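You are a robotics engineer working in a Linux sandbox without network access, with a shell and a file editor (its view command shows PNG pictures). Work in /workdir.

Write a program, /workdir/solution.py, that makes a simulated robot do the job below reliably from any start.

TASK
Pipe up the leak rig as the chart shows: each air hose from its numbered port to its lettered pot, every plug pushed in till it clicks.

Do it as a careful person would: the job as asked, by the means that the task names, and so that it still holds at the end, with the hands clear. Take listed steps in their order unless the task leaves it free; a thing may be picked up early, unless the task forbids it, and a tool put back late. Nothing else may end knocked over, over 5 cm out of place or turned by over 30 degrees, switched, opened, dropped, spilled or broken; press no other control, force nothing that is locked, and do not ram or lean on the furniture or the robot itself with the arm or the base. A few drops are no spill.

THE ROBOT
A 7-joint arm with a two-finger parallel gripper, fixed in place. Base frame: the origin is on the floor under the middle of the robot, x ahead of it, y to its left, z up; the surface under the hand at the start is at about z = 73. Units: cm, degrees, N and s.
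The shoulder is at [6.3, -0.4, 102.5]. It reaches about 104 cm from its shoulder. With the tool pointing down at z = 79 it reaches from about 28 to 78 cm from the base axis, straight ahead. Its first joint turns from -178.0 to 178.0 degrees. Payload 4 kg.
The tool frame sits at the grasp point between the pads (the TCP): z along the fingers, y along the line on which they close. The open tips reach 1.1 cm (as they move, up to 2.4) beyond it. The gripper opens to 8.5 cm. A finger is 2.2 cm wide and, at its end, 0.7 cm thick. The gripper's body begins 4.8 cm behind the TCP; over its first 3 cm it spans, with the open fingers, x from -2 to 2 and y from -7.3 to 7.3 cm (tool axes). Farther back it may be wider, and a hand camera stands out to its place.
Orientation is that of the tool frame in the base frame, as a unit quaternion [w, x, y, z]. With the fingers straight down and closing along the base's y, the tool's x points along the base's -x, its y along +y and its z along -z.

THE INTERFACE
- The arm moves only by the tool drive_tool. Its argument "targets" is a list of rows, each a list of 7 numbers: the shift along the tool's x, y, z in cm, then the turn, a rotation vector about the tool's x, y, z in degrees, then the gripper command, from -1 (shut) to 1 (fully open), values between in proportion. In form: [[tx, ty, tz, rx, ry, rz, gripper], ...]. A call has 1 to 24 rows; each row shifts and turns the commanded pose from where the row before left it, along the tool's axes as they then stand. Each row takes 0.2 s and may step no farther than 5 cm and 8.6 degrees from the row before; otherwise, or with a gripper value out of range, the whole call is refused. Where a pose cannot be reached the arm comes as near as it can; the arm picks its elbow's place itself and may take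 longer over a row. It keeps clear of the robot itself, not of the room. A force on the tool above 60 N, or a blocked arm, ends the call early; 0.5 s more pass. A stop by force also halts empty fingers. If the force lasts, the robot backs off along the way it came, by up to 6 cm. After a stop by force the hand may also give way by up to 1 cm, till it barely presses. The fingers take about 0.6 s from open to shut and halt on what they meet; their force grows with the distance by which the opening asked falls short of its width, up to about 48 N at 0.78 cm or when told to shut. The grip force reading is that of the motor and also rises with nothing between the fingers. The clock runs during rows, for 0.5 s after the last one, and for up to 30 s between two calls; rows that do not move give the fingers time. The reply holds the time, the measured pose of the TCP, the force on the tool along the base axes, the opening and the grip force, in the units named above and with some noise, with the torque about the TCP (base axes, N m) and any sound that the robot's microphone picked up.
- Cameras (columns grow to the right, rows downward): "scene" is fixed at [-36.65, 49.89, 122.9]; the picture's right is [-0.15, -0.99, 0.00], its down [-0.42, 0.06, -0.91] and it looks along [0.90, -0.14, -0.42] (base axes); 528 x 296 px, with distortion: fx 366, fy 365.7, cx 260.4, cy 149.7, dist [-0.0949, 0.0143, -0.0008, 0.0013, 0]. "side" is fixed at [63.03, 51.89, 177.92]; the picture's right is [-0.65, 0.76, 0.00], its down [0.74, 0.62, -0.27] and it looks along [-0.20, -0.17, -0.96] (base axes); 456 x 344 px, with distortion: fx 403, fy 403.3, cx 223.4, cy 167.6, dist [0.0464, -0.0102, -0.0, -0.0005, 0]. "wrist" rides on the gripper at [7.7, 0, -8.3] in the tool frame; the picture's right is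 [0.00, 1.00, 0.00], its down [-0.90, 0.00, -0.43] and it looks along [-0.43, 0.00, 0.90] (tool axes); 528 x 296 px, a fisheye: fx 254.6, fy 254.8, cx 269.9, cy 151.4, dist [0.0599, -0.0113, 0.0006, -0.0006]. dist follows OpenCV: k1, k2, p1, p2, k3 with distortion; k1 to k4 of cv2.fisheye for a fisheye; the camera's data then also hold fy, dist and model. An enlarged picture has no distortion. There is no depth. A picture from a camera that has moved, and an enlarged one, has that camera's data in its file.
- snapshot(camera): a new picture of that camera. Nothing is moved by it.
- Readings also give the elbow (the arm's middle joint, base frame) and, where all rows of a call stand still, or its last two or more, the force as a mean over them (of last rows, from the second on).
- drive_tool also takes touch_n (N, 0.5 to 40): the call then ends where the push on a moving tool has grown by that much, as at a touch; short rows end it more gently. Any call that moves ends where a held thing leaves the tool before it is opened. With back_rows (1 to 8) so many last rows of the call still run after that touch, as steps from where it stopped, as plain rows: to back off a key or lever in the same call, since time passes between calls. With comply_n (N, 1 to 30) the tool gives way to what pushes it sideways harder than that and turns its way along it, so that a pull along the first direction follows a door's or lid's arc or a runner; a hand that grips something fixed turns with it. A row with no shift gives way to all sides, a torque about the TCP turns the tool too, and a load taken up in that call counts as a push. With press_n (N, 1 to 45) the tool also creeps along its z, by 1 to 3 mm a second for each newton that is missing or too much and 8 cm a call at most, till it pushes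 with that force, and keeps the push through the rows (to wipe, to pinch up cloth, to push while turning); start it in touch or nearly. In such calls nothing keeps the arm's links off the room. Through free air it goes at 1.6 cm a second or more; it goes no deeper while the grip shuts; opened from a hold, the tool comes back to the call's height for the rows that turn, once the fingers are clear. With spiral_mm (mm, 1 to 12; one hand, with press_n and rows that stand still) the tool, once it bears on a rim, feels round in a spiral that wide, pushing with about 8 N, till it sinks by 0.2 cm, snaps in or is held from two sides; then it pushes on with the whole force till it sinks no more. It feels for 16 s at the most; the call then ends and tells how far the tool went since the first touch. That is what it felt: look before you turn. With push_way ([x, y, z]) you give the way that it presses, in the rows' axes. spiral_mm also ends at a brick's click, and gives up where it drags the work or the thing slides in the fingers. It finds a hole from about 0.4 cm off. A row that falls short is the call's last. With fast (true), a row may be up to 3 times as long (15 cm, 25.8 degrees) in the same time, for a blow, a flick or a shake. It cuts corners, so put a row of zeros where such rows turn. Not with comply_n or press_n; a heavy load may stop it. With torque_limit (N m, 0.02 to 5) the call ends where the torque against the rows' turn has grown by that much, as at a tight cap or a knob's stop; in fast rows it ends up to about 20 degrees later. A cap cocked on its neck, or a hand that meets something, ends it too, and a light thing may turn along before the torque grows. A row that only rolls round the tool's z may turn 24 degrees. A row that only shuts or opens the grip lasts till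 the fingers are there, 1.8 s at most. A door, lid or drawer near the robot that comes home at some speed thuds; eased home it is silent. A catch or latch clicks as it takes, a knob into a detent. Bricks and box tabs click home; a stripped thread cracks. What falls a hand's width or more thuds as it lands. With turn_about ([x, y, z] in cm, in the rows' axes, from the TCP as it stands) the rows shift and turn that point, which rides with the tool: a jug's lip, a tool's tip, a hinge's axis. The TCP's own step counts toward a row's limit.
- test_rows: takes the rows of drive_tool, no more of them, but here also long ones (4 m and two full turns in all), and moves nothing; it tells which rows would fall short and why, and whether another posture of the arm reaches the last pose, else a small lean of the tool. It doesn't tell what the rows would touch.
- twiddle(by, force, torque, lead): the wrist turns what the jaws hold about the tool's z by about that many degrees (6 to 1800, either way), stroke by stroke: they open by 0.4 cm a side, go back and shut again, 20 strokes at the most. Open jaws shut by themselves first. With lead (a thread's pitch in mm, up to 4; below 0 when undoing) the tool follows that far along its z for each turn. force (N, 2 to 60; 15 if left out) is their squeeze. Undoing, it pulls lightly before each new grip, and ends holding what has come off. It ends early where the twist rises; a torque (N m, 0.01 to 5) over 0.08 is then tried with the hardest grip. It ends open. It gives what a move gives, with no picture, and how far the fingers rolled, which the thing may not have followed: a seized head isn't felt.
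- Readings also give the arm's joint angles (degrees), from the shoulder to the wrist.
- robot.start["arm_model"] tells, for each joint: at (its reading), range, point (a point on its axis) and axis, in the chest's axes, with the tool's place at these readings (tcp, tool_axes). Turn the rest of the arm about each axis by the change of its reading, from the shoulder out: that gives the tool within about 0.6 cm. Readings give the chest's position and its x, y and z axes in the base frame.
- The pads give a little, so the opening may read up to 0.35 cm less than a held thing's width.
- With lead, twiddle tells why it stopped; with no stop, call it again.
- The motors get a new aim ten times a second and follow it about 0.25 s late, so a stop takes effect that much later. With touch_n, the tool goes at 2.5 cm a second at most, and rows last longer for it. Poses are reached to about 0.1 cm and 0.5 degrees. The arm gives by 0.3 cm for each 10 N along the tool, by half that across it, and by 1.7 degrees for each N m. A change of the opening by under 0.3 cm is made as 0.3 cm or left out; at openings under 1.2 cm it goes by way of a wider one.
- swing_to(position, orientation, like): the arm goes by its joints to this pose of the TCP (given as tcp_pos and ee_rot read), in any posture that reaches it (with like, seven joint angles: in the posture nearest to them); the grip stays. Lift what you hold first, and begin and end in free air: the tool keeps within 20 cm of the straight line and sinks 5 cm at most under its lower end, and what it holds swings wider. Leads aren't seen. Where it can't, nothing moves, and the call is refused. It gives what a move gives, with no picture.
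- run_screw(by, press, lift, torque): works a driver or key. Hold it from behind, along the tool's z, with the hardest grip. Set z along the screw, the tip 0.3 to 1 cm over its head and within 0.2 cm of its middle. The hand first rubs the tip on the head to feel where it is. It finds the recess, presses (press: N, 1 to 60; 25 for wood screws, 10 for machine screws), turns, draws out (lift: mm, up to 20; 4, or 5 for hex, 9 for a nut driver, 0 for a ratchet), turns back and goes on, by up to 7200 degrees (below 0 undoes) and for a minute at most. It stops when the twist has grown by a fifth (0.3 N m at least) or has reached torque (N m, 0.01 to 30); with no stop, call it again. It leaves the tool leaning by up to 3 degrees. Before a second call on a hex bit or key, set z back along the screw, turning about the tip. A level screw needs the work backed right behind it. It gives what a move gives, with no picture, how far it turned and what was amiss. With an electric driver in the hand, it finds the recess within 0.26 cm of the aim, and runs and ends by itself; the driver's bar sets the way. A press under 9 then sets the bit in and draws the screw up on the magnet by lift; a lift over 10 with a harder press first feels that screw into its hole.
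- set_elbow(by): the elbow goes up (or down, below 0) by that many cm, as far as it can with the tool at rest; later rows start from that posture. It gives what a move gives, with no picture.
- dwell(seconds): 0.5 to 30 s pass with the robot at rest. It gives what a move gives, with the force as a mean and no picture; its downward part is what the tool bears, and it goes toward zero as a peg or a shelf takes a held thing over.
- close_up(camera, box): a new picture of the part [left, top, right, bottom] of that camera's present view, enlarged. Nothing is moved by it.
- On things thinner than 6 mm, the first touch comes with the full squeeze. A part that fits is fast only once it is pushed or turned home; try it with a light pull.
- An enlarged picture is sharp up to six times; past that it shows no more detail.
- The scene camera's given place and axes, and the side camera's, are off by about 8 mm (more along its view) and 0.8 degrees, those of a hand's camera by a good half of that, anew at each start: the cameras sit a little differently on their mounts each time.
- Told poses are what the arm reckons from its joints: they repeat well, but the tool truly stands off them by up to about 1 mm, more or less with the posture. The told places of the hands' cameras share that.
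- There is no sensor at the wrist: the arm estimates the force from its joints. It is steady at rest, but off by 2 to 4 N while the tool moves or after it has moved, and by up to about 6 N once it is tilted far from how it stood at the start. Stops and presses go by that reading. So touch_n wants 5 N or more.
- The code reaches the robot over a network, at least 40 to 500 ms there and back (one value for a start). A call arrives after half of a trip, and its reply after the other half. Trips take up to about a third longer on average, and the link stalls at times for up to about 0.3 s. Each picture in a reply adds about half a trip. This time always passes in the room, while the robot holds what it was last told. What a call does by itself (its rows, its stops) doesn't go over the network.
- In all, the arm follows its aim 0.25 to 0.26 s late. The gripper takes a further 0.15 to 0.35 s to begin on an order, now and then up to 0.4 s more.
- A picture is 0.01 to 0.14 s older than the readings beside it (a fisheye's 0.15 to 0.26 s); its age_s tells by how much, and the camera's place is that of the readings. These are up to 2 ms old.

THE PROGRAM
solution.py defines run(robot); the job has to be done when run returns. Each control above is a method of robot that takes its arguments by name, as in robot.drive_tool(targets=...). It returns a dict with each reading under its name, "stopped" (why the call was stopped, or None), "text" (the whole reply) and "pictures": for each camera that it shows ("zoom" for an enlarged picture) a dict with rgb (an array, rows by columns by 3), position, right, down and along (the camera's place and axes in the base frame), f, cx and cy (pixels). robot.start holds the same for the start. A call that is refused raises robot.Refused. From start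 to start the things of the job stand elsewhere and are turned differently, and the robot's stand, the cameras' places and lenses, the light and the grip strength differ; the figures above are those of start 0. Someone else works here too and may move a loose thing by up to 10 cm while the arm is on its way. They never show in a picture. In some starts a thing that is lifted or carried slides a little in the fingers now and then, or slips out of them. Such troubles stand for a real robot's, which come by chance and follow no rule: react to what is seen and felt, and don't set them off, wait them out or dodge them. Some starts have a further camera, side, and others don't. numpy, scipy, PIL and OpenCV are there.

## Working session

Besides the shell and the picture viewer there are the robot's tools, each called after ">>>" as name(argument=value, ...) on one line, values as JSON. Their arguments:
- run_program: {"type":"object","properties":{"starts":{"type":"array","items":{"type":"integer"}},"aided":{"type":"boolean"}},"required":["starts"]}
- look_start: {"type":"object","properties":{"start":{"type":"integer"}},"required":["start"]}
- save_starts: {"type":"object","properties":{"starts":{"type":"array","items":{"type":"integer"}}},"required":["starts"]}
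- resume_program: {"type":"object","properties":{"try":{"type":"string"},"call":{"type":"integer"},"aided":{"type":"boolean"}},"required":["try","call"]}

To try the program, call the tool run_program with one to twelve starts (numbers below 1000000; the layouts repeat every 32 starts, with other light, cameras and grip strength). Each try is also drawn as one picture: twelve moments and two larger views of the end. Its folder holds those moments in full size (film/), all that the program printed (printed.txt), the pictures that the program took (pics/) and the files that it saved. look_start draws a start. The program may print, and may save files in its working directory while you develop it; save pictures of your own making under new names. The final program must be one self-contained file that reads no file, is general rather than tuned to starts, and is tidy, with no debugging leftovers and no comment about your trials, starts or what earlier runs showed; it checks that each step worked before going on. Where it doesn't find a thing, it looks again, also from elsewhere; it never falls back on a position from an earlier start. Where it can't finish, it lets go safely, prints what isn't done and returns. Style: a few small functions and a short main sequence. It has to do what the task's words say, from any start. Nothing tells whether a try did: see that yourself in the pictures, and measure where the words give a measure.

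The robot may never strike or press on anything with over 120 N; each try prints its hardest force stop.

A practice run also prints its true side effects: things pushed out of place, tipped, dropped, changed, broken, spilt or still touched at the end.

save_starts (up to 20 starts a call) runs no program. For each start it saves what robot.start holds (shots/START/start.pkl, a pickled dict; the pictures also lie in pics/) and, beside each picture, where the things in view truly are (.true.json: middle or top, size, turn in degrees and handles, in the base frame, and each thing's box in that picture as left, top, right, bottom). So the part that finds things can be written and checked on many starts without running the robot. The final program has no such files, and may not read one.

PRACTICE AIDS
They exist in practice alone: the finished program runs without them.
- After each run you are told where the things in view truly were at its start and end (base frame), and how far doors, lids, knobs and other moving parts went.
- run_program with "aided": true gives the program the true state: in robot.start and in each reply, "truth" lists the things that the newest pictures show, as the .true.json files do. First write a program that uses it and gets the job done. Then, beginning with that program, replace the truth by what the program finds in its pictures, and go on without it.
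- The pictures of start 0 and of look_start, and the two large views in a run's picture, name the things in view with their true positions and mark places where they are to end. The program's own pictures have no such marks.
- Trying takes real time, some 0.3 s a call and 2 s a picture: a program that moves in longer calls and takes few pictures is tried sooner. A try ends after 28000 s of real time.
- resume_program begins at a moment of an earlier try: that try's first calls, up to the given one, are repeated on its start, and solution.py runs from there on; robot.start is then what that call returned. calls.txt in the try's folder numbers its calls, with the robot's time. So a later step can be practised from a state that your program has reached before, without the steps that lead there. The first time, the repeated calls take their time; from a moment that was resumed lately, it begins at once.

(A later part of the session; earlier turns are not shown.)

```bash
cd /workdir && sed -n 1,420p lib.py
```

```text
"""Pipe up the leak rig as its chart shows, using the wrist camera.  Units: cm, degrees, N."""
from collections import namedtuple
from contextlib import suppress
from functools import cached_property
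from itertools import product

import cv2
import numpy as np
from scipy.linalg import block_diag
from scipy.optimize import least_squares
from scipy.sparse.csgraph import connected_components
from scipy.spatial import ConvexHull, cKDTree
from scipy.spatial.transform import Rotation

UP = np.array([0.0, 0.0, 1.0])
COLOURS = ("red", "yellow", "green", "blue", "black")

# The rig, in its own frame: origin on the table under port 3, x along the ports, y toward the pots.
SOCKETS = {name: np.array([6.0 * (i - 2), y, z])
           for names, y, z in (("12345", 0.0, 4.05), ("ABCDE", 13.0, 6.05)) for i, name in enumerate(names)}
# Its solid parts stand on the table: x, y, half length, half width, rounding, height.
RIG_PARTS = [(0, 6, 15.7, 10.9, 0, 0.8), (0, -1, 14, 2.8, 0, 4.05), (16.4, 27.5, 0, 20, 0.45, 1.05),
             *[(x, y, 0.25, 0.6, 0.45, top)
               for x, y, top in ((13.9, 2.2, 2.5), (14.7, 3.5, 2.15), (15.3, 5, 1.8), (15.9, 6.5, 1.4))],
             *[(x, y, 0, 0, 0.7, 1.4) for x in (-14.5, 14.5) for y in (-3.8, 15.8)],
             *[(*SOCKETS[pot][:2], 0, 0, 2.5, 6.05) for pot in "ABCDE"]]

# The chart's board, in its own frame: origin at the middle of its foot, x along it, y up its slope.
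CHART_LEAN, CHART_HALF, CHART_TOP, CHART_DEPTH = 30.0, 21.0, 30.6, 19.3
CHART_DOTS = {name: (-17.6 + 4.825 * i, y)
              for names, y in (("12345", 8.2), ("ABCDE", 20.6)) for i, name in enumerate(names)}

# A plug, along its axis from its middle toward its nose.
TIP, FRONT, BACK, TAIL = 2.3, 1.1, -1.6, -2.3
BARREL_RADIUS, NOSE_RADIUS, HOSE_RADIUS = 0.75, 0.33, 0.22
SEATED_HEIGHT = 4.4   # over its socket, with the stiff foot of its hose
TRAIL = 17.0   # how far a loose hose is drawn over the table to lay it out

CAMERA_AT, CAMERA_TILT = np.array([7.7, 0.0, -8.3]), 25.5
FULL_OPENING = 8.5
MAST = np.array([-7.5, 19.5])   # a part of the robot's own stand
FINGER_CORNERS = np.array([[-1.1, 0, 2.35], [1.1, 0, 2.35]])   # when shut on a plug

Plug = namedtuple("Plug", "colour centre axis quality")
Hold = namedtuple("Hold", "centre axis")   # a plug's pose in the tool frame
Grasp = namedtuple("Grasp", "plug hold opening out tool q cost")
Insertion = namedtuple("Insertion", "lean target q cost")


class Trouble(Exception):
    """A step did not work."""


# ---------------------------------------------------------------- geometry

def norm(v):
    return np.linalg.norm(v, axis=-1)


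def unit(v):
    return v / np.maximum(norm(v), 1e-9)[..., None]


def across(v, axis):
    """The part of v at right angles to a unit axis."""
    return v - axis * np.sum(v * axis, axis=-1, keepdims=True)


def frame(z, x):
    """Axes (as columns) with the given z, and x as near to the given one as can be."""
    z = unit(z)
    z, x = np.broadcast_arrays(z, unit(across(x, z)))
    return np.stack([x, np.cross(z, x), z], axis=-1)


def heading(degrees):
    angle = np.radians(degrees)
    return np.stack([np.cos(angle), np.sin(angle), np.zeros_like(angle)], axis=-1)


def bearing(v):
    return np.degrees(np.arctan2(v[..., 1], v[..., 0]))


def turn(rotvec):
    """The rotation matrix of a rotation vector in degrees."""
    return Rotation.from_rotvec(rotvec, degrees=True).as_matrix()


def turn_between(start, goal):
    """The rotation vector, in degrees about the axes of start, that leads to goal."""
    return Rotation.from_matrix(start.T @ goal).as_rotvec(degrees=True)


def grid(*ranges):
    """All combinations of the given values, one to a row."""
    return np.stack(np.meshgrid(*ranges, indexing="ij"), axis=-1).reshape(-1, len(ranges)).astype(float)


def bend(path, errors):
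    """Shift a path of postures smoothly, with its ends fixed, till their errors are small."""
    start, each = path[1:-1], np.eye(len(path))[:, 1:-1]
    ties = np.kron(np.vstack([0.1 * np.diff(each, axis=0), 0.03 * each]), np.eye(7))

    def shifted(shift):
        return start + shift.reshape(start.shape)

    def slopes(shift):
        nudged = np.stack([errors(shifted(shift) + nudge) for nudge in 0.1 * np.eye(8, 7)], axis=-1)
        return np.vstack([block_diag(*(nudged[..., :7] - nudged[..., 7:]) / 0.1), ties])
    fit = least_squares(lambda shift: np.append(errors(shifted(shift)), ties @ shift), np.zeros(start.size), slopes,
                        x_scale=40, ftol=1e-3, max_nfev=50)
    return np.vstack([path[0], shifted(fit.x), path[-1]])


def hand_spheres(opening):
    """The hand as spheres (x, y, z, radius) in the tool frame."""
    y = opening / 2
    half = [*[(x, y + 0.33, z, 0.33) for x in (-0.78, 0, 0.78) for z in (2.02, 1.2, 0.4, -0.4, -1.1)],
            *[(x, y + 0.85, z, 0.5) for x in (-0.6, 0.6) for z in (1.3, 0.3, -0.7)],
            *[(x, y + out, -2.3, 1.0) for x in (-0.4, 0.4) for out in (1.0, 2.1)],
            (0, y / 2 + 1.3, -4.7, 1.7), (0, y / 2 + 3.4, -4.7, 1.7), (0, 1.6, -7.0, 2.0), (0, 4.7, -7.3, 2.0),
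            (0, 2.3, -10, 2.3), (-4.2, 0.6, -9.7, 1.5), (-4.2, 0.6, -11.3, 1.5), (5.6, 2.6, -15.5, 2.4)]
    middle = [(8.2, 0, -10, 2.0), (6, 0, -12.5, 1.6), (0, 0, -12.5, 3.9), (0, 0, -17, 4.4),
              (0, 0, -22, 4.6), (0, 0, -27, 5.0), (0, 0, -31, 5.5)]
    return np.vstack([half, np.array(half) * [1, -1, 1, 1], middle])


class Chain:
    """The arm's kinematics, for many postures at once."""

    SWIVELS = (-70, -50, -30, -15, 0, 15, 30, 50, 70)

    def __init__(self, start):
        model, chest = start["arm_model"], np.array(start["chest axes"]).T
        self.rest = np.array(model["at"])
        self.low, self.high = np.array(model["range"]).T
        self.points = np.array(model["point"]) @ chest.T + start["chest position"]
        self.axes = unit(np.array(model["axis"]) @ chest.T)
        self.tcp = chest @ model["tcp"] + start["chest position"]
        self.tool = chest @ np.array(model["tool_axes"]).T
        tcp, self.upright_tool, joints, axes = (value[0] for value in self.forward(np.zeros((1, 7))))
        self.shoulder = np.append(joints[0, :2], joints[1, 2])
        self.upper, self.fore, self.hand = np.diff([*joints[1::2, 2], tcp[2]])
        self.signs = np.sign(axes.sum(axis=1))

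    def forward(self, q):
        """The TCP, the tool's axes, and each joint's point and axis."""
        rotation, shift, joints, axes = np.tile(np.eye(3), (len(q), 1, 1)), 0.0, [], []
        for angle, point, axis in zip((q - self.rest).T, self.points, self.axes):
            joints.append(rotation @ point + shift)
            axes.append(rotation @ axis)
            rotation = rotation @ turn(np.outer(angle, axis))
            shift = joints[-1] - rotation @ point
        return rotation @ self.tcp + shift, rotation @ self.tool, np.stack(joints, 1), np.stack(axes, 1)

    def rough_postures(self, tcp, tool, swivel, flip):
        """The closed-form solution for an arm without sideways offsets."""
        reach = tcp - self.hand * tool[..., 2] - self.shoulder
        length, along = norm(reach), unit(reach)
        cosine = (self.upper ** 2 + length ** 2 - self.fore ** 2) / (2 * self.upper * length)
        cosine = np.clip(cosine, -0.999, 0.999)[:, None]
        out = np.einsum("nij,nj->ni", turn(along * swivel[:, None]), unit(across(UP, along)))
        upper = frame(along * cosine + out * np.sqrt(1 - cosine ** 2), -out)
        fore = np.einsum("nij,ni->nj", upper, reach) - self.upper * UP
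        bend = np.degrees(np.arctan2(fore[:, 0], fore[:, 2]))
        wrist = (upper @ turn(np.outer(bend, [0, 1, 0]))).transpose(0, 2, 1) @ tool @ self.upright_tool.T

        def angles(m, mirrored):
            sign = np.where(mirrored, -1.0, 1.0)
            return np.degrees([np.arctan2(sign * m[:, 1, 2], sign * m[:, 0, 2]),
                               sign * np.arccos(np.clip(m[:, 2, 2], -1, 1)),
                               np.arctan2(sign * m[:, 2, 1], -sign * m[:, 2, 0])]).T
        backward = np.sum(upper[:, :2, 2] * along[:, :2], axis=1) < 0
        return np.column_stack([angles(upper, backward), bend, angles(wrist, flip)]) * self.signs

    def refine(self, q, tcp, tool, pull=0.0, steps=4):
        """Newton steps that bring the tool to a pose, and the error that is left.

        With a pull, the joints stay near to where they began and the tool's direction gives way."""
        start, scale = q, 5 if pull else 30
        for _ in range(steps):
            at, axes_at, joints, axes = self.forward(q)
            rotation = Rotation.from_matrix(tool @ axes_at.transpose(0, 2, 1)).as_rotvec()
            error = np.hstack([(tcp - at) / scale, rotation])
            jacobian = np.concatenate([np.cross(axes, at[:, None] - joints) / scale, axes], axis=2)
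            gram = jacobian @ jacobian.transpose(0, 2, 1) + (pull + 1e-3) * np.eye(7)
            step = np.linalg.solve(gram, jacobian @ error[..., None] - pull * np.radians(q - start)[..., None])
            q = np.clip(q + np.degrees(step[..., 0]).clip(-12, 12), self.low + 3, self.high - 3)
        return q, norm(tcp - at) + 30 * norm(rotation)

    def stretch(self, tcp, tool):
        """How far the wrist is from the shoulder, as a share of the arm's length."""
        return norm(tcp - self.hand * tool[..., 2] - self.shoulder) / (self.upper + self.fore)

    def within_reach(self, tcp, tool):
        """The place nearest to this one for which the arm need not be quite straight."""
        reach = tcp - self.hand * tool[..., 2] - self.shoulder
        return tcp - reach * max(0, 1 - 0.975 / self.stretch(tcp, tool))

    def near_mast(self, q):
        """How far the upper arm, the forearm and the hand are within the room that the robot keeps round its mast."""
        tcp, _, joints, _ = self.forward(q)
        ends = np.concatenate([joints[:, 1::2], tcp[:, None]], axis=1)[..., :2]
        return np.clip([10, 14, 14] - norm(np.linspace(ends[:, :-1], ends[:, 1:], 9) - MAST).min(axis=0), 0, None)

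    def postures(self, tcp, tool):
        """Postures that reach the poses: the pose's index, the joint angles and how awkward they are."""
        index, swivel, flip = grid(range(len(tcp)), self.SWIVELS, (0, 1)).T
        index = index.astype(int)
        tcp, tool = tcp[index], tool[index]
        q = self.rough_postures(tcp, tool, swivel, flip > 0)
        q, error = self.refine(q, tcp, tool)
        room = np.minimum(q - self.low, self.high - q)
        room[:, 3] = np.minimum(q[:, 3] - 12, room[:, 3])
        awkward = (np.sum(np.clip(1 - room / 25, 0, 1) ** 2, axis=1) * 3 + (swivel / 70) ** 2
                   + np.clip(1 - np.abs(q[:, 5]) / 25, 0, 1) + np.clip(np.abs(q[:, 4]) / 60 - 1.5, 0, 2)
                   + 0.6 * self.near_mast(q).max(axis=1))
        good = (error < 0.1) & (room.min(axis=1) > 4)
        return index[good], q[good], awkward[good]


# ---------------------------------------------------------------- what stands on the table

class Bench:
    """What is known of the rig, the chart and the hoses."""

    def __init__(self, table):
        self.origin, self.axes = UP * table, np.eye(3)
        self.found = False
        self.chart = None       # origin and axes of the board
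        self.seated = {}        # socket name -> colour
        self.unclicked = {}     # colour -> the socket in which a plug of it was left short of its click
        self.hoses = {}         # colour -> points seen on that hose
        self.last_seen = {}     # colour -> where a loose plug of it was
        self.tried = []         # where plugs were reached for since the last click
        self.handled = set()    # the colours of the hoses that have been lifted
        self.edges = np.array([[0, 0, -np.inf]])   # half planes round the part of the table that is known

    def world(self, points):
        return np.asarray(points, float) @ self.axes.T + self.origin

    def local(self, points):
        return (points - self.origin) @ self.axes

    def socket(self, name):
        return self.world(SOCKETS[name])

    def inland(self, points):
        """How far the points are within the part of the table that is known."""
        return -(points[..., :2] @ self.edges[:, :2].T + self.edges[:, 2]).max(axis=-1)

    def distance(self, points, table=True):
        """How far the points are from the table, the rig, the seated plugs and the chart."""
        x, y, z = np.moveaxis(self.local(points).astype(np.float32), -1, 0)
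        nearest = z if table else np.inf
        plugs = [(*SOCKETS[name][:2], 0, 0, BARREL_RADIUS, SOCKETS[name][2] + SEATED_HEIGHT) for name in self.seated]
        for px, py, half_x, half_y, rounding, top in (RIG_PARTS if self.found else []) + plugs:
            out_x, out_y = np.abs(x - px) - half_x, np.abs(y - py) - half_y
            side = np.hypot(out_x.clip(0), out_y.clip(0)) + np.maximum(out_x, out_y).clip(None, 0) - rounding
            gap = np.hypot(side.clip(0), (z - top).clip(0)) + np.maximum(side, z - top).clip(None, 0)
            nearest = np.minimum(nearest, gap)
        top = CHART_TOP * np.cos(np.radians(CHART_LEAN))
        if self.chart is None:
            return np.minimum(nearest, z - top)
        offset, axes = points - self.chart[0], self.chart[1]
        behind = offset @ np.cross(UP, axes[:, 0])
        faces = [offset @ axes[:, 2], np.abs(offset @ axes[:, 0]) - CHART_HALF, z - top, behind - CHART_DEPTH]
        return np.minimum(nearest, np.max(faces, axis=0) - 0.7)

    def brushing(self, centres, radii, soft):
        """How deep the spheres reach into the soft points, summed over the last axis."""
        if not len(soft):
            return np.zeros(centres.shape[:-2])
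        gap = cKDTree(soft).query(centres, distance_upper_bound=radii.max() + 1)[0]
        return np.clip(radii - gap, 0, 1.5).sum(axis=-1)

    def soft(self, without=None):
        return np.vstack([np.empty((0, 3)), *[points for colour, points in self.hoses.items() if colour != without]])


def placed(spheres, tcp, tool):
    """The centres of tool-frame spheres at each of the poses."""
    return spheres[:, :3] @ np.swapaxes(tool, -1, -2) + tcp[..., None, :]


# ---------------------------------------------------------------- moving

class Arm:
    """Moves the robot, and keeps the pose and the opening last asked of it."""

    def __init__(self, robot, bench):
        self.robot, self.bench, self.chain = robot, bench, Chain(robot.start)
        self.opening = min(robot.start["grip_width"], FULL_OPENING)
        self.camera_error = np.zeros(6)
        self.heard, self.trail, self.gripped = "", [], FULL_OPENING
        self.take(robot.start)
        self.aim = self.tcp, self.tool

    def take(self, reply):
        self.reply = reply
        self.tcp, self.q = np.array(reply["tcp_pos"]), np.array(reply["joint angles"])
        self.tool = Rotation.from_quat(np.roll(reply["ee_rot"], -1)).as_matrix()
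        self.force = np.array(reply.get("mean force", reply["force"]))
        self.width = reply["grip_width"]
        self.heard += str(reply.get("heard", ""))

    def holding(self):
        return abs(self.width - self.gripped) < 0.6 * self.gripped

    def line(self, tcp, tool=None, opening=None, still=0, **options):
        """Go straight to a pose; tell whether nothing stopped the move."""
        start, start_tool = self.aim
        tool = start_tool if tool is None else tool
        self.opening = self.opening if opening is None else opening
        rotation, grip = turn_between(start_tool, tool), self.opening / FULL_OPENING * 2 - 1
        count = int(max(norm(tcp - start) / 1.5, norm(rotation) / 6)) + 1
        rows = [[*(tcp - start) @ start_tool @ turn(rotation * i / count) / count, *rotation / count, grip]
                for i in range(count)] + [[0, 0, 0, 0, 0, 0, grip]] * still
        for first in range(0, len(rows), 24):
            self.take(self.robot.drive_tool(targets=np.array(rows[first:first + 24], float).tolist(), **options))
            if self.reply["stopped"] or "out of reach" in self.reply["text"]:
                self.aim = self.tcp, self.tool
                return False
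        self.aim = tcp, tool
        return True

    def grip(self, opening):
        self.line(self.aim[0], opening=opening, still=2)

    def circle(self, radius):
        """Take the shut hand once round a small level circle about where it is aimed."""
        path = np.pad(radius * heading(np.arange(0, 361, 45)), ((1, 3), (0, 0)))
        rows = [[*step @ self.aim[1], 0, 0, 0, -1] for step in np.diff(path, axis=0)]
        self.take(self.robot.drive_tool(targets=np.array(rows).tolist()))
        if self.reply["stopped"]:
            self.aim = self.tcp, self.tool

    def swing(self, q, splits=2):
        """Go straight through joint space, in hops short enough for the robot to keep to that way."""
        count = int(np.abs(q - self.q).max() / 60) + 1
        hops = np.linspace(self.q, q, count + 1)[1:]
        if self.room(hops).min() < -0.3:
            raise Trouble("the arm would touch something on its way")
        for hop, tcp, tool in zip(hops, *self.chain.forward(hops)[:2]):
            orientation = np.roll(Rotation.from_matrix(tool).as_quat(), 1)
            try:
                self.take(self.robot.swing_to(position=tcp.tolist(), orientation=orientation.tolist(),
                                              like=hop.tolist()))
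            except self.robot.Refused as refusal:
                if splits:
                    self.swing((self.q + hop) / 2, splits - 1)
                    self.swing(hop, splits - 1)
                elif not self.line(tcp, tool) or norm(self.tcp - tcp) > 2:
                    raise Trouble(f"the arm can't go there: {refusal}") from refusal
            self.aim = (self.tcp, self.tool) if self.reply["stopped"] else (tcp, tool)
            if self.reply["stopped"]:
                raise Trouble(f"a swing was stopped: {self.reply['stopped']}")

    def spheres(self, q):
        """The hand and the forearm as spheres: their centres in each posture, and their radii."""
        tcp, tool, joints, _ = self.chain.forward(q)
        hand = hand_spheres(max(self.opening, self.width))
        part = np.linspace(0, 0.8, 5)[:, None]
        forearm = joints[:, None, 3] * (1 - part) + joints[:, None, 5] * part
        return np.concatenate([placed(hand, tcp, tool), forearm], axis=1), np.append(hand[:, 3], [6.0] * len(part))

    def room(self, q, part=slice(None)):
        """How far the hand and the forearm, or a part of their spheres, are from solid things."""
        centres, radii = self.spheres(q)
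        return (self.bench.distance(centres[:, part]) - radii[part]).min(axis=1)

    def hazard(self, q, margin):
        """A cost for coming within the margin of solid things, and lesser ones for hoses and the mast."""
        centres, radii = self.spheres(q)
        lack = np.clip(margin - (self.bench.distance(centres) - radii).min(axis=1), 0, None)
        brushed = self.bench.brushing(centres, radii + margin, self.bench.soft())
        return 20 * lack + 0.3 * brushed + self.chain.near_mast(q).max(axis=1)

    def effort(self, q, start=None):
        return norm((q - (self.q if start is None else start)) * [1.5, 1.5, 1, 1, 0.8, 0.8, 0.6]) / 100

    def travel(self, q):
        """Go to a posture through free air, by a detour if the straight way is not clear."""
        def cost(vias):
            path = np.concatenate([np.linspace(self.q, vias, 14)[1:], np.linspace(vias, q, 14)[1:-1]])
            return self.hazard(path.reshape(-1, 7), 2.0).reshape(len(path), -1)
        vias = (self.q + q)[None] / 2
        allowed = self.hazard(np.array([self.q, q]), 2.0).max() + 0.2
        if cost(vias).max() > allowed:
            scatter = np.random.default_rng(0).normal(size=(200, 7)) * np.linspace(8, 40, 200)[:, None]
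            vias = np.clip(vias + scatter, self.chain.low + 10, self.chain.high - 10)
            hazards = cost(vias)
            best = np.argmin(hazards.sum(axis=0) + self.effort(vias) + self.effort(vias, q))
            if hazards[:, best].max() > allowed + 20:
                raise Trouble("no clear way for the arm")
            self.swing(vias[best])
        self.swing(q)

    def best_posture(self, tcp, tool, costs=0.0, margin=2.0):
        """Of several poses, the index of the easiest one to go to, its posture and its cost; or None."""
        tcp, tool = np.reshape(tcp, (-1, 3)), np.reshape(tool, (-1, 3, 3))
        index, q, awkward = self.chain.postures(tcp, tool)
        if not len(q):
            return None
        hazard = self.hazard(q, margin) if margin else 100.0 * (self.room(q, slice(-8, None)) < 1)
        total = np.broadcast_to(costs, len(tcp))[index] + awkward + self.effort(q) + hazard
        total[hazard > 20] = np.inf
        best = np.argmin(total)
        return (index[best], q[best], total[best]) if np.isfinite(total[best]) else None

    def carrying_path(self, hold, places, shares, goal):
        """Postures that take the held plug through the places while they turn, by those shares, into the goal."""
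        knots, steps = np.arange(len(places) + 1), np.linspace(0, len(places), 4 * len(places) + 1)
        corners = np.vstack([self.tcp + self.tool @ hold.centre, places])
        way = np.array([np.interp(steps, knots, line) for line in corners.T]).T[1:-1]
        blend = self.q + np.outer(np.interp(steps, knots, [0, *shares]), goal - self.q)
        upright = self.chain.forward(blend[1:-1])[1].transpose(0, 2, 1)

        def errors(q):
```

```bash
cd /workdir && sed -n 421,820p lib.py
```

```text
            (tcp, tool, _, _), (centres, radii) = self.chain.forward(q), self.spheres(q)
            return np.hstack([tcp + tool @ hold.centre - way, 5 * Rotation.from_matrix(tool @ upright).as_rotvec(),
                              0.7 * (q - q.clip(self.chain.low + 9, self.chain.high - 9)), self.chain.near_mast(q),
                              2 * norm(np.clip(1.5 + radii - self.bench.distance(centres), 0, None))[:, None]])
        path = bend(blend, errors)
        if self.room(path[1:-1]).min() < 0.3 or norm(errors(path[1:-1])[:, :3]).max() > 5:
            raise Trouble("no clear way to carry the plug")
        return path

    def carry(self, *way):
        """Follow the carrying path, minding the grip and the pull of the hose."""
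        path, at_rest = self.carrying_path(*way), self.force
        for i in range(1, len(path)):
            if i % 2 == 0 or np.abs(path[i + 1] - self.q).max() > 35:
                self.trail.append(self.q)
                self.swing(path[i])
                if not self.holding():
                    raise Trouble("the plug slipped out of the fingers")
                if norm(self.force - at_rest) > 16:
                    raise Trouble("the hose caught on something")

    def picture(self, box):
        self.take(self.robot.dwell(seconds=0.7))
        zoom = self.robot.close_up(camera="wrist", box=[float(edge) for edge in box])["pictures"]["zoom"]
        return View(zoom, self.tcp, self.tool, self.width).corrected(self.camera_error)

    def picture_at(self, point, field):
        """A picture of the field (a radius) round a point near the fingers."""
        lens = self.robot.start["pictures"]["wrist"]
        local = ((point - self.tcp) @ self.tool - CAMERA_AT) @ turn([0, -CAMERA_TILT, 0])
        middle = [lens["cx"], lens["cy"]] + lens["f"] * np.arctan2([local[1], -local[0]], local[2])
        half = lens["f"] * np.arctan2(field, norm(local))
        middle = np.clip(middle, half, np.array(lens["rgb"].shape[1::-1]) - half - 1)
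        return self.picture([*(middle - half), *(middle + half)])

    def look(self, target, direction, distance, field, roll=None):
        """A picture of the field (a radius) round the target, from about that direction; or None."""
        swerves = np.vstack([np.zeros(3), heading(np.arange(0, 360, 60)) * 0.2])
        choice = grid(np.arange(0, 360, 30), range(len(swerves)), (0, 7, 14))
        along = unit(unit(direction) + swerves[choice[:, 1].astype(int)])
        tool = frame(along, heading(choice[:, 0])) @ turn([0, CAMERA_TILT, 0])
        tcp = target - along * (distance + choice[:, 2:]) - tool @ CAMERA_AT
        costs = 2.0 * (choice[:, 1] > 0) + choice[:, 2] / 4
        if roll is not None:
            costs = costs + 4 * (1 - heading(choice[:, 0]) @ heading(roll))
        for _ in range(3):
            best = self.best_posture(tcp, tool, costs, margin=3.0)
            if best is None:
                break
            try:
                self.travel(best[1])
            except Trouble:
                costs[np.abs(choice[:, 0] - choice[best[0], 0]) < 45] = np.inf
                continue
            lens = self.robot.start["pictures"]["wrist"]
            half = min(135, lens["f"] * np.arctan2(field, distance + choice[best[0], 2]))
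            return self.picture([lens["cx"] - half, lens["cy"] - half, lens["cx"] + half, lens["cy"] + half])
        return None


# ---------------------------------------------------------------- seeing

class View:
    """An enlarged picture of the wrist camera, with the tool's pose when it was taken."""

    def __init__(self, picture, tcp, tool, opening):
        self.rgb = picture["rgb"].astype(np.float32)
        self.f, self.centre = picture["f"], np.array([picture["cx"], picture["cy"]])
        self.tcp, self.tool, self.opening = tcp, tool, opening
        self.told = np.array(picture["position"]), frame(np.array(picture["along"]), np.array(picture["right"]))
        self.position, self.axes = self.told

    def corrected(self, error):
        """Allow for the way the camera sits on its mount: a shift and a turn in the tool frame."""
        self.position = self.told[0] + self.tool @ error[:3]
        self.axes = turn(self.tool @ error[3:]) @ self.told[1]
        return self

    def project(self, points):
        local = (points - self.position) @ self.axes
        return local[..., :2] / np.maximum(local[..., 2:], 0.1) * self.f + self.centre

    def ray(self, pixels):
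        flat = (pixels - self.centre) / self.f
        return unit(np.concatenate([flat, np.ones_like(flat[..., :1])], axis=-1) @ self.axes.T)

    def on_level(self, pixels, height):
        ray = self.ray(pixels)
        return self.position + ray * (height - self.position[2]) / ray[..., 2:]

    def scale(self, points):
        """Pixels to a cm at these points."""
        return self.f / np.maximum((points - self.position) @ self.axes[:, 2], 0.1)

    def sample(self, image, points, outside=0.0):
        """The image's values where the points show."""
        x, y = np.moveaxis(np.rint(self.project(points)).astype(int), -1, 0)
        inside = (x >= 0) & (y >= 0) & (x < image.shape[1]) & (y < image.shape[0])
        values = image[y * inside, x * inside].astype(np.float32)
        values[~inside] = outside
        return values

    @cached_property
    def balanced(self):
        """The picture relative to its paler half, which takes out brightness and colour cast."""
        pixels = self.rgb[::4, ::4].reshape(-1, 3)
        lowest = pixels.min(axis=1)
        return cv2.GaussianBlur(self.rgb, (0, 0), 0.6) / np.median(pixels[lowest >= np.percentile(lowest, 60)], axis=0)

    @cached_property
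    def paint(self):
        """For each hose colour, for brass and for teal: how far each pixel has it, from 0 to 1."""
        red, green, blue = np.moveaxis(self.balanced + 0.04, -1, 0)
        brass = ramp(red / blue, 1.2, 1.6) * ramp(green / blue, 1.15, 1.4) * ramp(red / green, 0.9, 1.05)
        most, least = self.balanced.max(axis=-1), self.balanced.min(axis=-1)
        return {"red": ramp(red / green, 1.35, 1.85) * ramp(green / blue, 1.7, 1.4),
                "yellow": brass, "brass": brass,
                "green": ramp(green / red, 1.1, 1.45) * ramp(green / blue, 1.08, 1.35),
                "blue": ramp(blue / red, 1.15, 1.55) * ramp(blue / green, 1.08, 1.28),
                "black": ramp(most, 0.68, 0.45) * ramp(most - least, 0.17, 0.1),
                "teal": ramp(green / red, 1.25, 1.5) * ramp(blue / green, 1.35, 1.25) * ramp(blue / green, 0.9, 1.0)}

    @cached_property
    def clear(self):
        """1 where the fingers don't hide the scene."""
        mask, spheres = np.ones(self.rgb.shape[:2], np.uint8), hand_spheres(self.opening)
        for side in (-1, 1):
            finger = spheres[(spheres[:, 1] * side > 0) & (spheres[:, 2] > -3)]
            corners = (finger[:, None, :3] + grid(*[(-1, 1)] * 3) * finger[:, None, 3:]).reshape(-1, 3)
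            corners[:, 2] = np.minimum(corners[:, 2], 2.5 - 1.1 * (self.opening / FULL_OPENING) ** 3)
            pixels = self.project(corners @ self.tool.T + self.tcp).clip(-3000, 3000)
            cv2.fillConvexPoly(mask, cv2.convexHull(pixels.astype(np.int32)), 0)
        return mask


def ramp(value, low, high):
    return np.clip((value - low) / (high - low), 0, 1)


def rings(view):
    """The pixels of the holes that have a brass ring round them."""
    red, green, blue = np.moveaxis(view.rgb + 4, -1, 0)
    brass = (np.minimum(red, green * 1.15) - blue) / red
    found = []
    for level in np.median(brass) + np.array([0.25, 0.33, 0.41]):
        contours, links = cv2.findContours((brass > level).astype(np.uint8), cv2.RETR_CCOMP, cv2.CHAIN_APPROX_NONE)
        for contour in (c for i, c in enumerate(contours) if links[0, i, 3] < 0 and len(c) >= 14):
            (x, y), size, _ = cv2.fitEllipse(contour)
            if min(size) < max(5, max(size) / 1.7) or cv2.contourArea(contour) < 0.7 * size[0] * size[1]:
                continue
            rows, columns = np.ogrid[:red.shape[0], :red.shape[1]]
            rows, columns = np.nonzero(np.hypot(columns - x, rows - y) < 0.37 * max(size))
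            values = red[rows, columns]
            bright = np.percentile(values, 85)
            dark = np.clip(0.8 * bright - values, 0, 0.3 * bright)
            if dark.sum() > 0.03 * bright * len(values):
                hole = np.array([columns @ dark, rows @ dark]) / dark.sum()
                if norm(hole - (x, y)) < 0.12 * max(size) and all(norm(hole - other) > 4 for other in found):
                    found.append(hole)
    return np.reshape(found, (-1, 2))


def match_rig(view, table):
    """From the pattern of rings in one picture: how many sockets show, and the rig's origin and axes."""
    model, holes = np.array(list(SOCKETS.values())), rings(view)
    levels = view.on_level(holes[:, None], table + model[:, 2:])
    best = (0, 0, None, None)
    for i, j, k in product(range(len(holes)), range(len(holes)), (0, 1, 2, 5, 6, 7)):
        step = levels[j, k + 2] - levels[i, k]
        if abs(norm(step) - 12) < 0.8:
            axes = frame(UP, step)
            origin = (levels[i, k] + levels[j, k + 2]) / 2 - axes @ model[k + 1]
            misses = norm(levels - (model @ axes.T + origin)).min(axis=0)
            score = np.clip(1 - (misses / 1.5) ** 2, 0, 1).sum() + 0.5 * unit(origin * [1, 1, 0]) @ axes[:, 1]
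            if score > best[0]:
                best = (score, np.sum(misses < 1.2), origin, axes)
    return best[1:]


def find_rig(arm, bench):
    """Look down from high up, first where the hand is and then farther round, till the whole rig shows."""
    first = bearing(arm.tcp)
    for radius, offset in product((58, 45, 70), (0, 28, -28, 56, -56, 84, -84)):
        spot = heading(first + offset) * radius + UP * bench.origin[2]
        for roll, enough in ((None, 10), (first, 10), (first + 120, 9), (first - 120, 9)):
            view = arm.look(spot, 0.2 * unit(spot * [1, 1, 0]) - UP, 50, 32, roll)
            count, origin, axes = match_rig(view, bench.origin[2]) if view else (0, None, None)
            if count >= enough:
                bench.origin, bench.axes, bench.found = origin, axes, True
                return
            if count < 6:
                break
            spot = origin + 6.5 * axes[:, 1]
    raise Trouble("the rig was not found")


def measure_rig(arm, bench):
    """Fit the rig's pose, and the camera's error, to the rings seen from several sides."""
    model, sightings = np.array(list(SOCKETS.values())), []
    for x, y, distance, roll in ((0, 0.1, 34, 90), (0.5, 0.1, 32, 0), (0, 0.6, 30, 90), (-0.5, 0.1, 32, 180),
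                                 (0, 0, 28, 220), (0, 0.3, 38, -30), (0, -0.2, 28, 10)):
        view = arm.look(bench.world([0, 6.5, 5]), bench.axes @ [x, y, -1], distance, 17,
                        roll + bearing(bench.axes[:, 0]))
        for hole in rings(view) if view else []:
            misses = norm(view.project(bench.world(model)) - hole) / view.scale(bench.world(model))
            if misses.min() < 2.2:
                sightings.append((view, misses.argmin(), hole))
    if np.bincount([sighting[1] for sighting in sightings], minlength=len(model)).min() < 2:
        raise Trouble("not all of the rig's sockets were seen")

    def errors(x):
        rows = []
        for view, socket, hole in sightings:
            point = frame(UP, heading(x[3])) @ model[socket] + x[:3]
            rows.append((view.corrected(x[4:]).project(point) - hole) / view.scale(point))
        return np.append(rows, x[4:] * 0.02)
    fit = least_squares(errors, [*bench.origin, bearing(bench.axes[:, 0]), *np.zeros(6)], loss="soft_l1", f_scale=0.03)
    bench.origin, bench.axes, arm.camera_error = fit.x[:3], frame(UP, heading(fit.x[3])), fit.x[4:]
    if np.median(np.abs(fit.fun)) > 0.06:
        raise Trouble("the sockets seen don't fit the rig")


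def board_axes(bearings):
    along = heading(bearings)
    lean = np.radians(CHART_LEAN)
    return frame(np.cross(along, UP) * np.cos(lean) + UP * np.sin(lean), along)


def match_chart(view, bench):
    """The pose of the board that fits its teal header, white face and ten dots best, and how well."""
    teal, pale = view.paint["teal"], ramp(view.balanced.min(axis=-1), 0.5, 0.75)
    span = np.linspace(-20.3, 20.3, 9)
    marks = [(teal, grid(span, (27.4, 30.0)), 1), (1 - teal, grid(span, (26.2, 31.3)), 0.5),
             (1 - teal, grid((-21.7, 21.7), (27.6, 29.8)), 0.5), (pale, grid(span, (1.6, 26.2)), 0.7),
             (1 - pale, np.array(list(CHART_DOTS.values())), 1)]
    best = np.append(bench.world([0, 32, 0])[:2], bearing(bench.axes[:, 0]))
    for reach, step, swivel, blur in ((36, 2, 44, 5), (8, 0.5, 8, 2), (0.8, 0.2, 1.6, 1)):
        shifts = np.arange(-reach, reach + step / 2, step)
        poses = best + grid(shifts, shifts, np.arange(-swivel, swivel + step, 2 * step))
        origins, axes = np.insert(poses[:, :2], 2, bench.origin[2], axis=1), board_axes(poses[:, 2])
        score = 0
        for image, spots, weight in marks:
            points = spots @ axes[..., :2].transpose(0, 2, 1) + origins[:, None]
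            shown = view.sample(view.clear, points)
            values = view.sample(cv2.GaussianBlur(image, (0, 0), blur), points) * shown
            score += weight * values.sum(axis=1) / (0.8 * shown.sum(axis=1) + 0.2 * len(spots))
        best = poses[score.argmax()]
    return (origins[score.argmax()], axes[score.argmax()]), score.max() / sum(mark[2] for mark in marks)


def read_dots(view, chart):
    """For each colour the port and the pot that its line joins, or None if the dots aren't plain."""
    dots = chart[0] + np.array(list(CHART_DOTS.values())) @ chart[1][:, :2].T
    around = dots[:, None] + grid(*[(-0.3, 0, 0.3)] * 2) @ chart[1][:, :2].T
    shares = np.array([view.sample(view.paint[colour] * view.clear, around).mean(axis=1) for colour in COLOURS])
    ends = [[name for name, best, share in zip(CHART_DOTS, shares.argmax(axis=0), row) if best == i and share > 0.5]
            for i, row in enumerate(shares)]
    if all(len(pair) == 2 and pair[0].isdigit() and pair[1].isalpha() for pair in ends):
        return dict(zip(COLOURS, ends))
    return None


def find_chart(arm, bench):
    """Look behind the rig for the chart's board."""
    for x, slope in product((-5, -30, 20), (0.7, 1.1)):
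        view = arm.look(bench.world([x, 36, 12]), bench.axes @ [0, 1, -slope], 58, 38, bearing(bench.axes[:, 1]))
        chart, score = match_chart(view, bench) if view else (None, 0)
        if score > 0.75:
            bench.chart = chart
            return
    raise Trouble("the chart was not found")


def read_chart(arm, bench):
    """Which port and pot each hose joins."""
    for distance, slope, side in ((52, 0.3, 0), (46, 0.6, 0), (52, 0.3, 0.4), (52, 0.3, -0.4), (60, 0.8, 0)):
        origin, axes = bench.chart
        middle, direction = origin + axes @ [-2, 15, 0], axes @ [side, 0, -1] - slope * UP
        view = arm.look(middle, direction, distance, 28, bearing(axes[:, 1]))
        chart, score = match_chart(view, bench) if view else (None, 0)
        routes = score > 0.8 and read_dots(view, chart)
        if routes:
            bench.chart = chart
            return routes
    raise Trouble("the chart could not be read")


def silhouette(origin, rays, centre, axis, blur):
    """How far each ray meets a plug's colour and its brass; centre and axis may hold several poses."""
    offset, cosine = centre - origin, axis @ rays.T
    sine = np.sqrt(np.clip(1 - cosine ** 2, 1e-3, 1))
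    aside = np.abs(np.cross(axis, offset) @ rays.T) / sine
    along = (cosine * (offset @ rays.T) - np.sum(axis * offset, axis=-1, keepdims=True)) / sine

    def part(start, end, radius):
        rim = np.sqrt(np.clip(radius ** 2 - aside ** 2, 0, None)) * np.abs(cosine)
        inside = np.minimum(radius - aside, rim + np.minimum(end * sine - along, along - start * sine))
        return ramp(inside, -blur, blur)
    barrel = np.maximum(part(BACK + 0.08, FRONT, BARREL_RADIUS), part(BACK, FRONT, 0.62))
    nose = np.maximum(part(FRONT, TIP - 0.12, NOSE_RADIUS), part(FRONT, TIP, 0.24))
    tail = np.maximum(part(TAIL + 0.33, BACK, 0.37), part(TAIL, BACK, 0.31))
    hose, away = part(TAIL - 2.2, TAIL, HOSE_RADIUS), cosine > 0
    brass = np.maximum(np.minimum(nose, 1 - barrel * away), np.minimum(tail, 1 - np.where(away, hose, barrel)))
    return np.minimum(barrel + nose + tail + hose, 1) - brass, brass


class Patch:
    """The pixels round a plug in one view."""

    def __init__(self, view, colour, spacing, centre, axis=None):
        steps = np.arange(-4, 4, spacing)
        flat = grid(steps, steps)
        if axis is not None:
            shown = axis @ view.axes[:, :2]
            flat = flat[(norm(across(flat, unit(shown))) < 1.5) & (flat @ unit(shown) > TAIL * norm(shown) - 1)]
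        points = centre + flat[norm(flat) < 4] @ view.axes[:, :2].T
        points = points[view.sample(view.clear, points) > 0]
        self.origin, self.rays, self.area = view.position, view.ray(np.rint(view.project(points))), spacing ** 2
        blur = spacing * view.scale(centre) / 2
        self.seen = [view.sample(cv2.GaussianBlur(view.paint[name], (0, 0), blur), points)
                     for name in (colour, "brass")]
        self.blur, self.like_brass = spacing * 1.1, colour == "yellow"

    def expected(self, centre, axis):
        colour, brass = silhouette(self.origin, self.rays, centre, axis, self.blur)
        return (colour + brass,) * 2 if self.like_brass else (colour, brass)

    def errors(self, centre, axis):
        return np.concatenate([(expected - seen) * weight for expected, seen, weight
                               in zip(self.expected(centre, axis), self.seen, (1.0, 1.5))], axis=-1)

    def agreement(self, centre, axis):
        """Areas seen and expected: of the colour, of the brass, and of a bare margin round the plug."""
        colour, brass = silhouette(self.origin, self.rays, centre, axis, 0.02)
        margin = (sum(silhouette(self.origin, self.rays, centre, axis, 0.5)) > 0) & (colour + brass == 0)
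        return np.array([[colour @ self.seen[0], brass @ self.seen[1], margin @ (1 - self.seen[0])],
                         [colour.sum(), brass.sum(), margin.sum()]]) * self.area


def quality(patches, centre, axis):
    """From 0 to 1: how well a plug at this pose shows in the patches."""
    seen, expected = sum(patch.agreement(centre, axis) for patch in patches)
    return np.prod(ramp(seen / (expected + 0.05), np.array([0.45, 0.1, 0.1]), np.array([0.93, 0.7, 0.85])))


def fit_plug(views, plug, stiffness=0.1, spacings=(0.16, 0.07), nod=0.1):
    """Move a plug's pose till its outline fits the views.

    The stiffness holds it to where it was; nod does that for its tilt toward the first camera."""
    sideways = frame(plug.axis, np.cross(plug.axis, plug.centre - views[0].position))[:, :2]
    x, weights = np.zeros(5), np.array([stiffness] * 4 + [nod])

    def pose(x):
        return plug.centre + x[:3], unit(plug.axis + sideways @ x[3:] / 2)
    for spacing in spacings:
        patches = [Patch(view, plug.colour, spacing, *pose(x)) for view in views]
        x = least_squares(lambda x: np.concatenate([*[p.errors(*pose(x)) * spacing for p in patches], x * weights]),
                          x, max_nfev=15, ftol=1e-4).x
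    return Plug(plug.colour, *pose(x), quality(patches, *pose(x)))


def plug_at(views, colour, middle):
    """The plug whose barrel has its middle about here."""
    axes = np.vstack([heading(np.arange(0, 360, 12 / np.cos(tilt))) * np.cos(tilt) + UP * np.sin(tilt)
                      for tilt in np.radians([-84, -66, -48, -30, -14, 0, 20, 45])])
    centres = middle - axes * (FRONT + BACK) / 2
    cost = sum(np.sum(Patch(view, colour, 0.3, middle).errors(centres, axes) ** 2, axis=1) for view in views)
    best = fit_plug(views, Plug(colour, centres[cost.argmin()], axes[cost.argmin()], 0), spacings=(0.16,))
    return fit_plug(views, best) if best.quality > 0.1 else best


def depths(view, colour, pixels_per_cm):
    """For each pixel: how far it lies inside (above 0) or outside the slim things of that colour."""
    mask = ((view.paint[colour] > 0.5) & (view.clear > 0)).astype(np.uint8)
    size = int(3.8 * pixels_per_cm) | 1
    mask -= cv2.morphologyEx(mask, cv2.MORPH_OPEN, np.ones((size, size), np.uint8))
    mask = cv2.morphologyEx(mask, cv2.MORPH_CLOSE, np.ones((3, 3), np.uint8))
    return cv2.distanceTransform(mask, cv2.DIST_L2, 5) - cv2.distanceTransform(1 - mask, cv2.DIST_L2, 5)


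def can_be(bench, plug):
    """Whether a plug could be there: clear of solid things, or standing in a free socket."""
    tip = plug.centre + TIP * plug.axis
    standing = plug.axis[2] < -0.9 and any(norm(tip - bench.socket(name) + 0.6 * UP) < 0.9
                                           for name in SOCKETS if name not in bench.seated)
    gaps = bench.distance(plug.centre + np.outer([BACK, FRONT, TIP], plug.axis))
    return standing or np.all(gaps > [0.15, 0.25, -0.3])


def plugs_among(views, bench, colour, cores):
    """The plugs that explain the points at which the views show something thick."""
    fits = []
    while len(cores) and len(fits) < 12:
        middle = cores[cKDTree(cores).query_ball_point(cores, 0.9, return_length=True).argmax()]
        plug = plug_at(views, colour, middle)
        fits.append(plug._replace(quality=plug.quality * can_be(bench, plug)))
        taken = norm(cores - middle) < 0.8
        if fits[-1].quality > 0.8:
            taken |= (norm(across(cores - plug.centre, plug.axis)) < 1.0) & (norm(cores - plug.centre) < 2.6)
        cores = cores[~taken]
```

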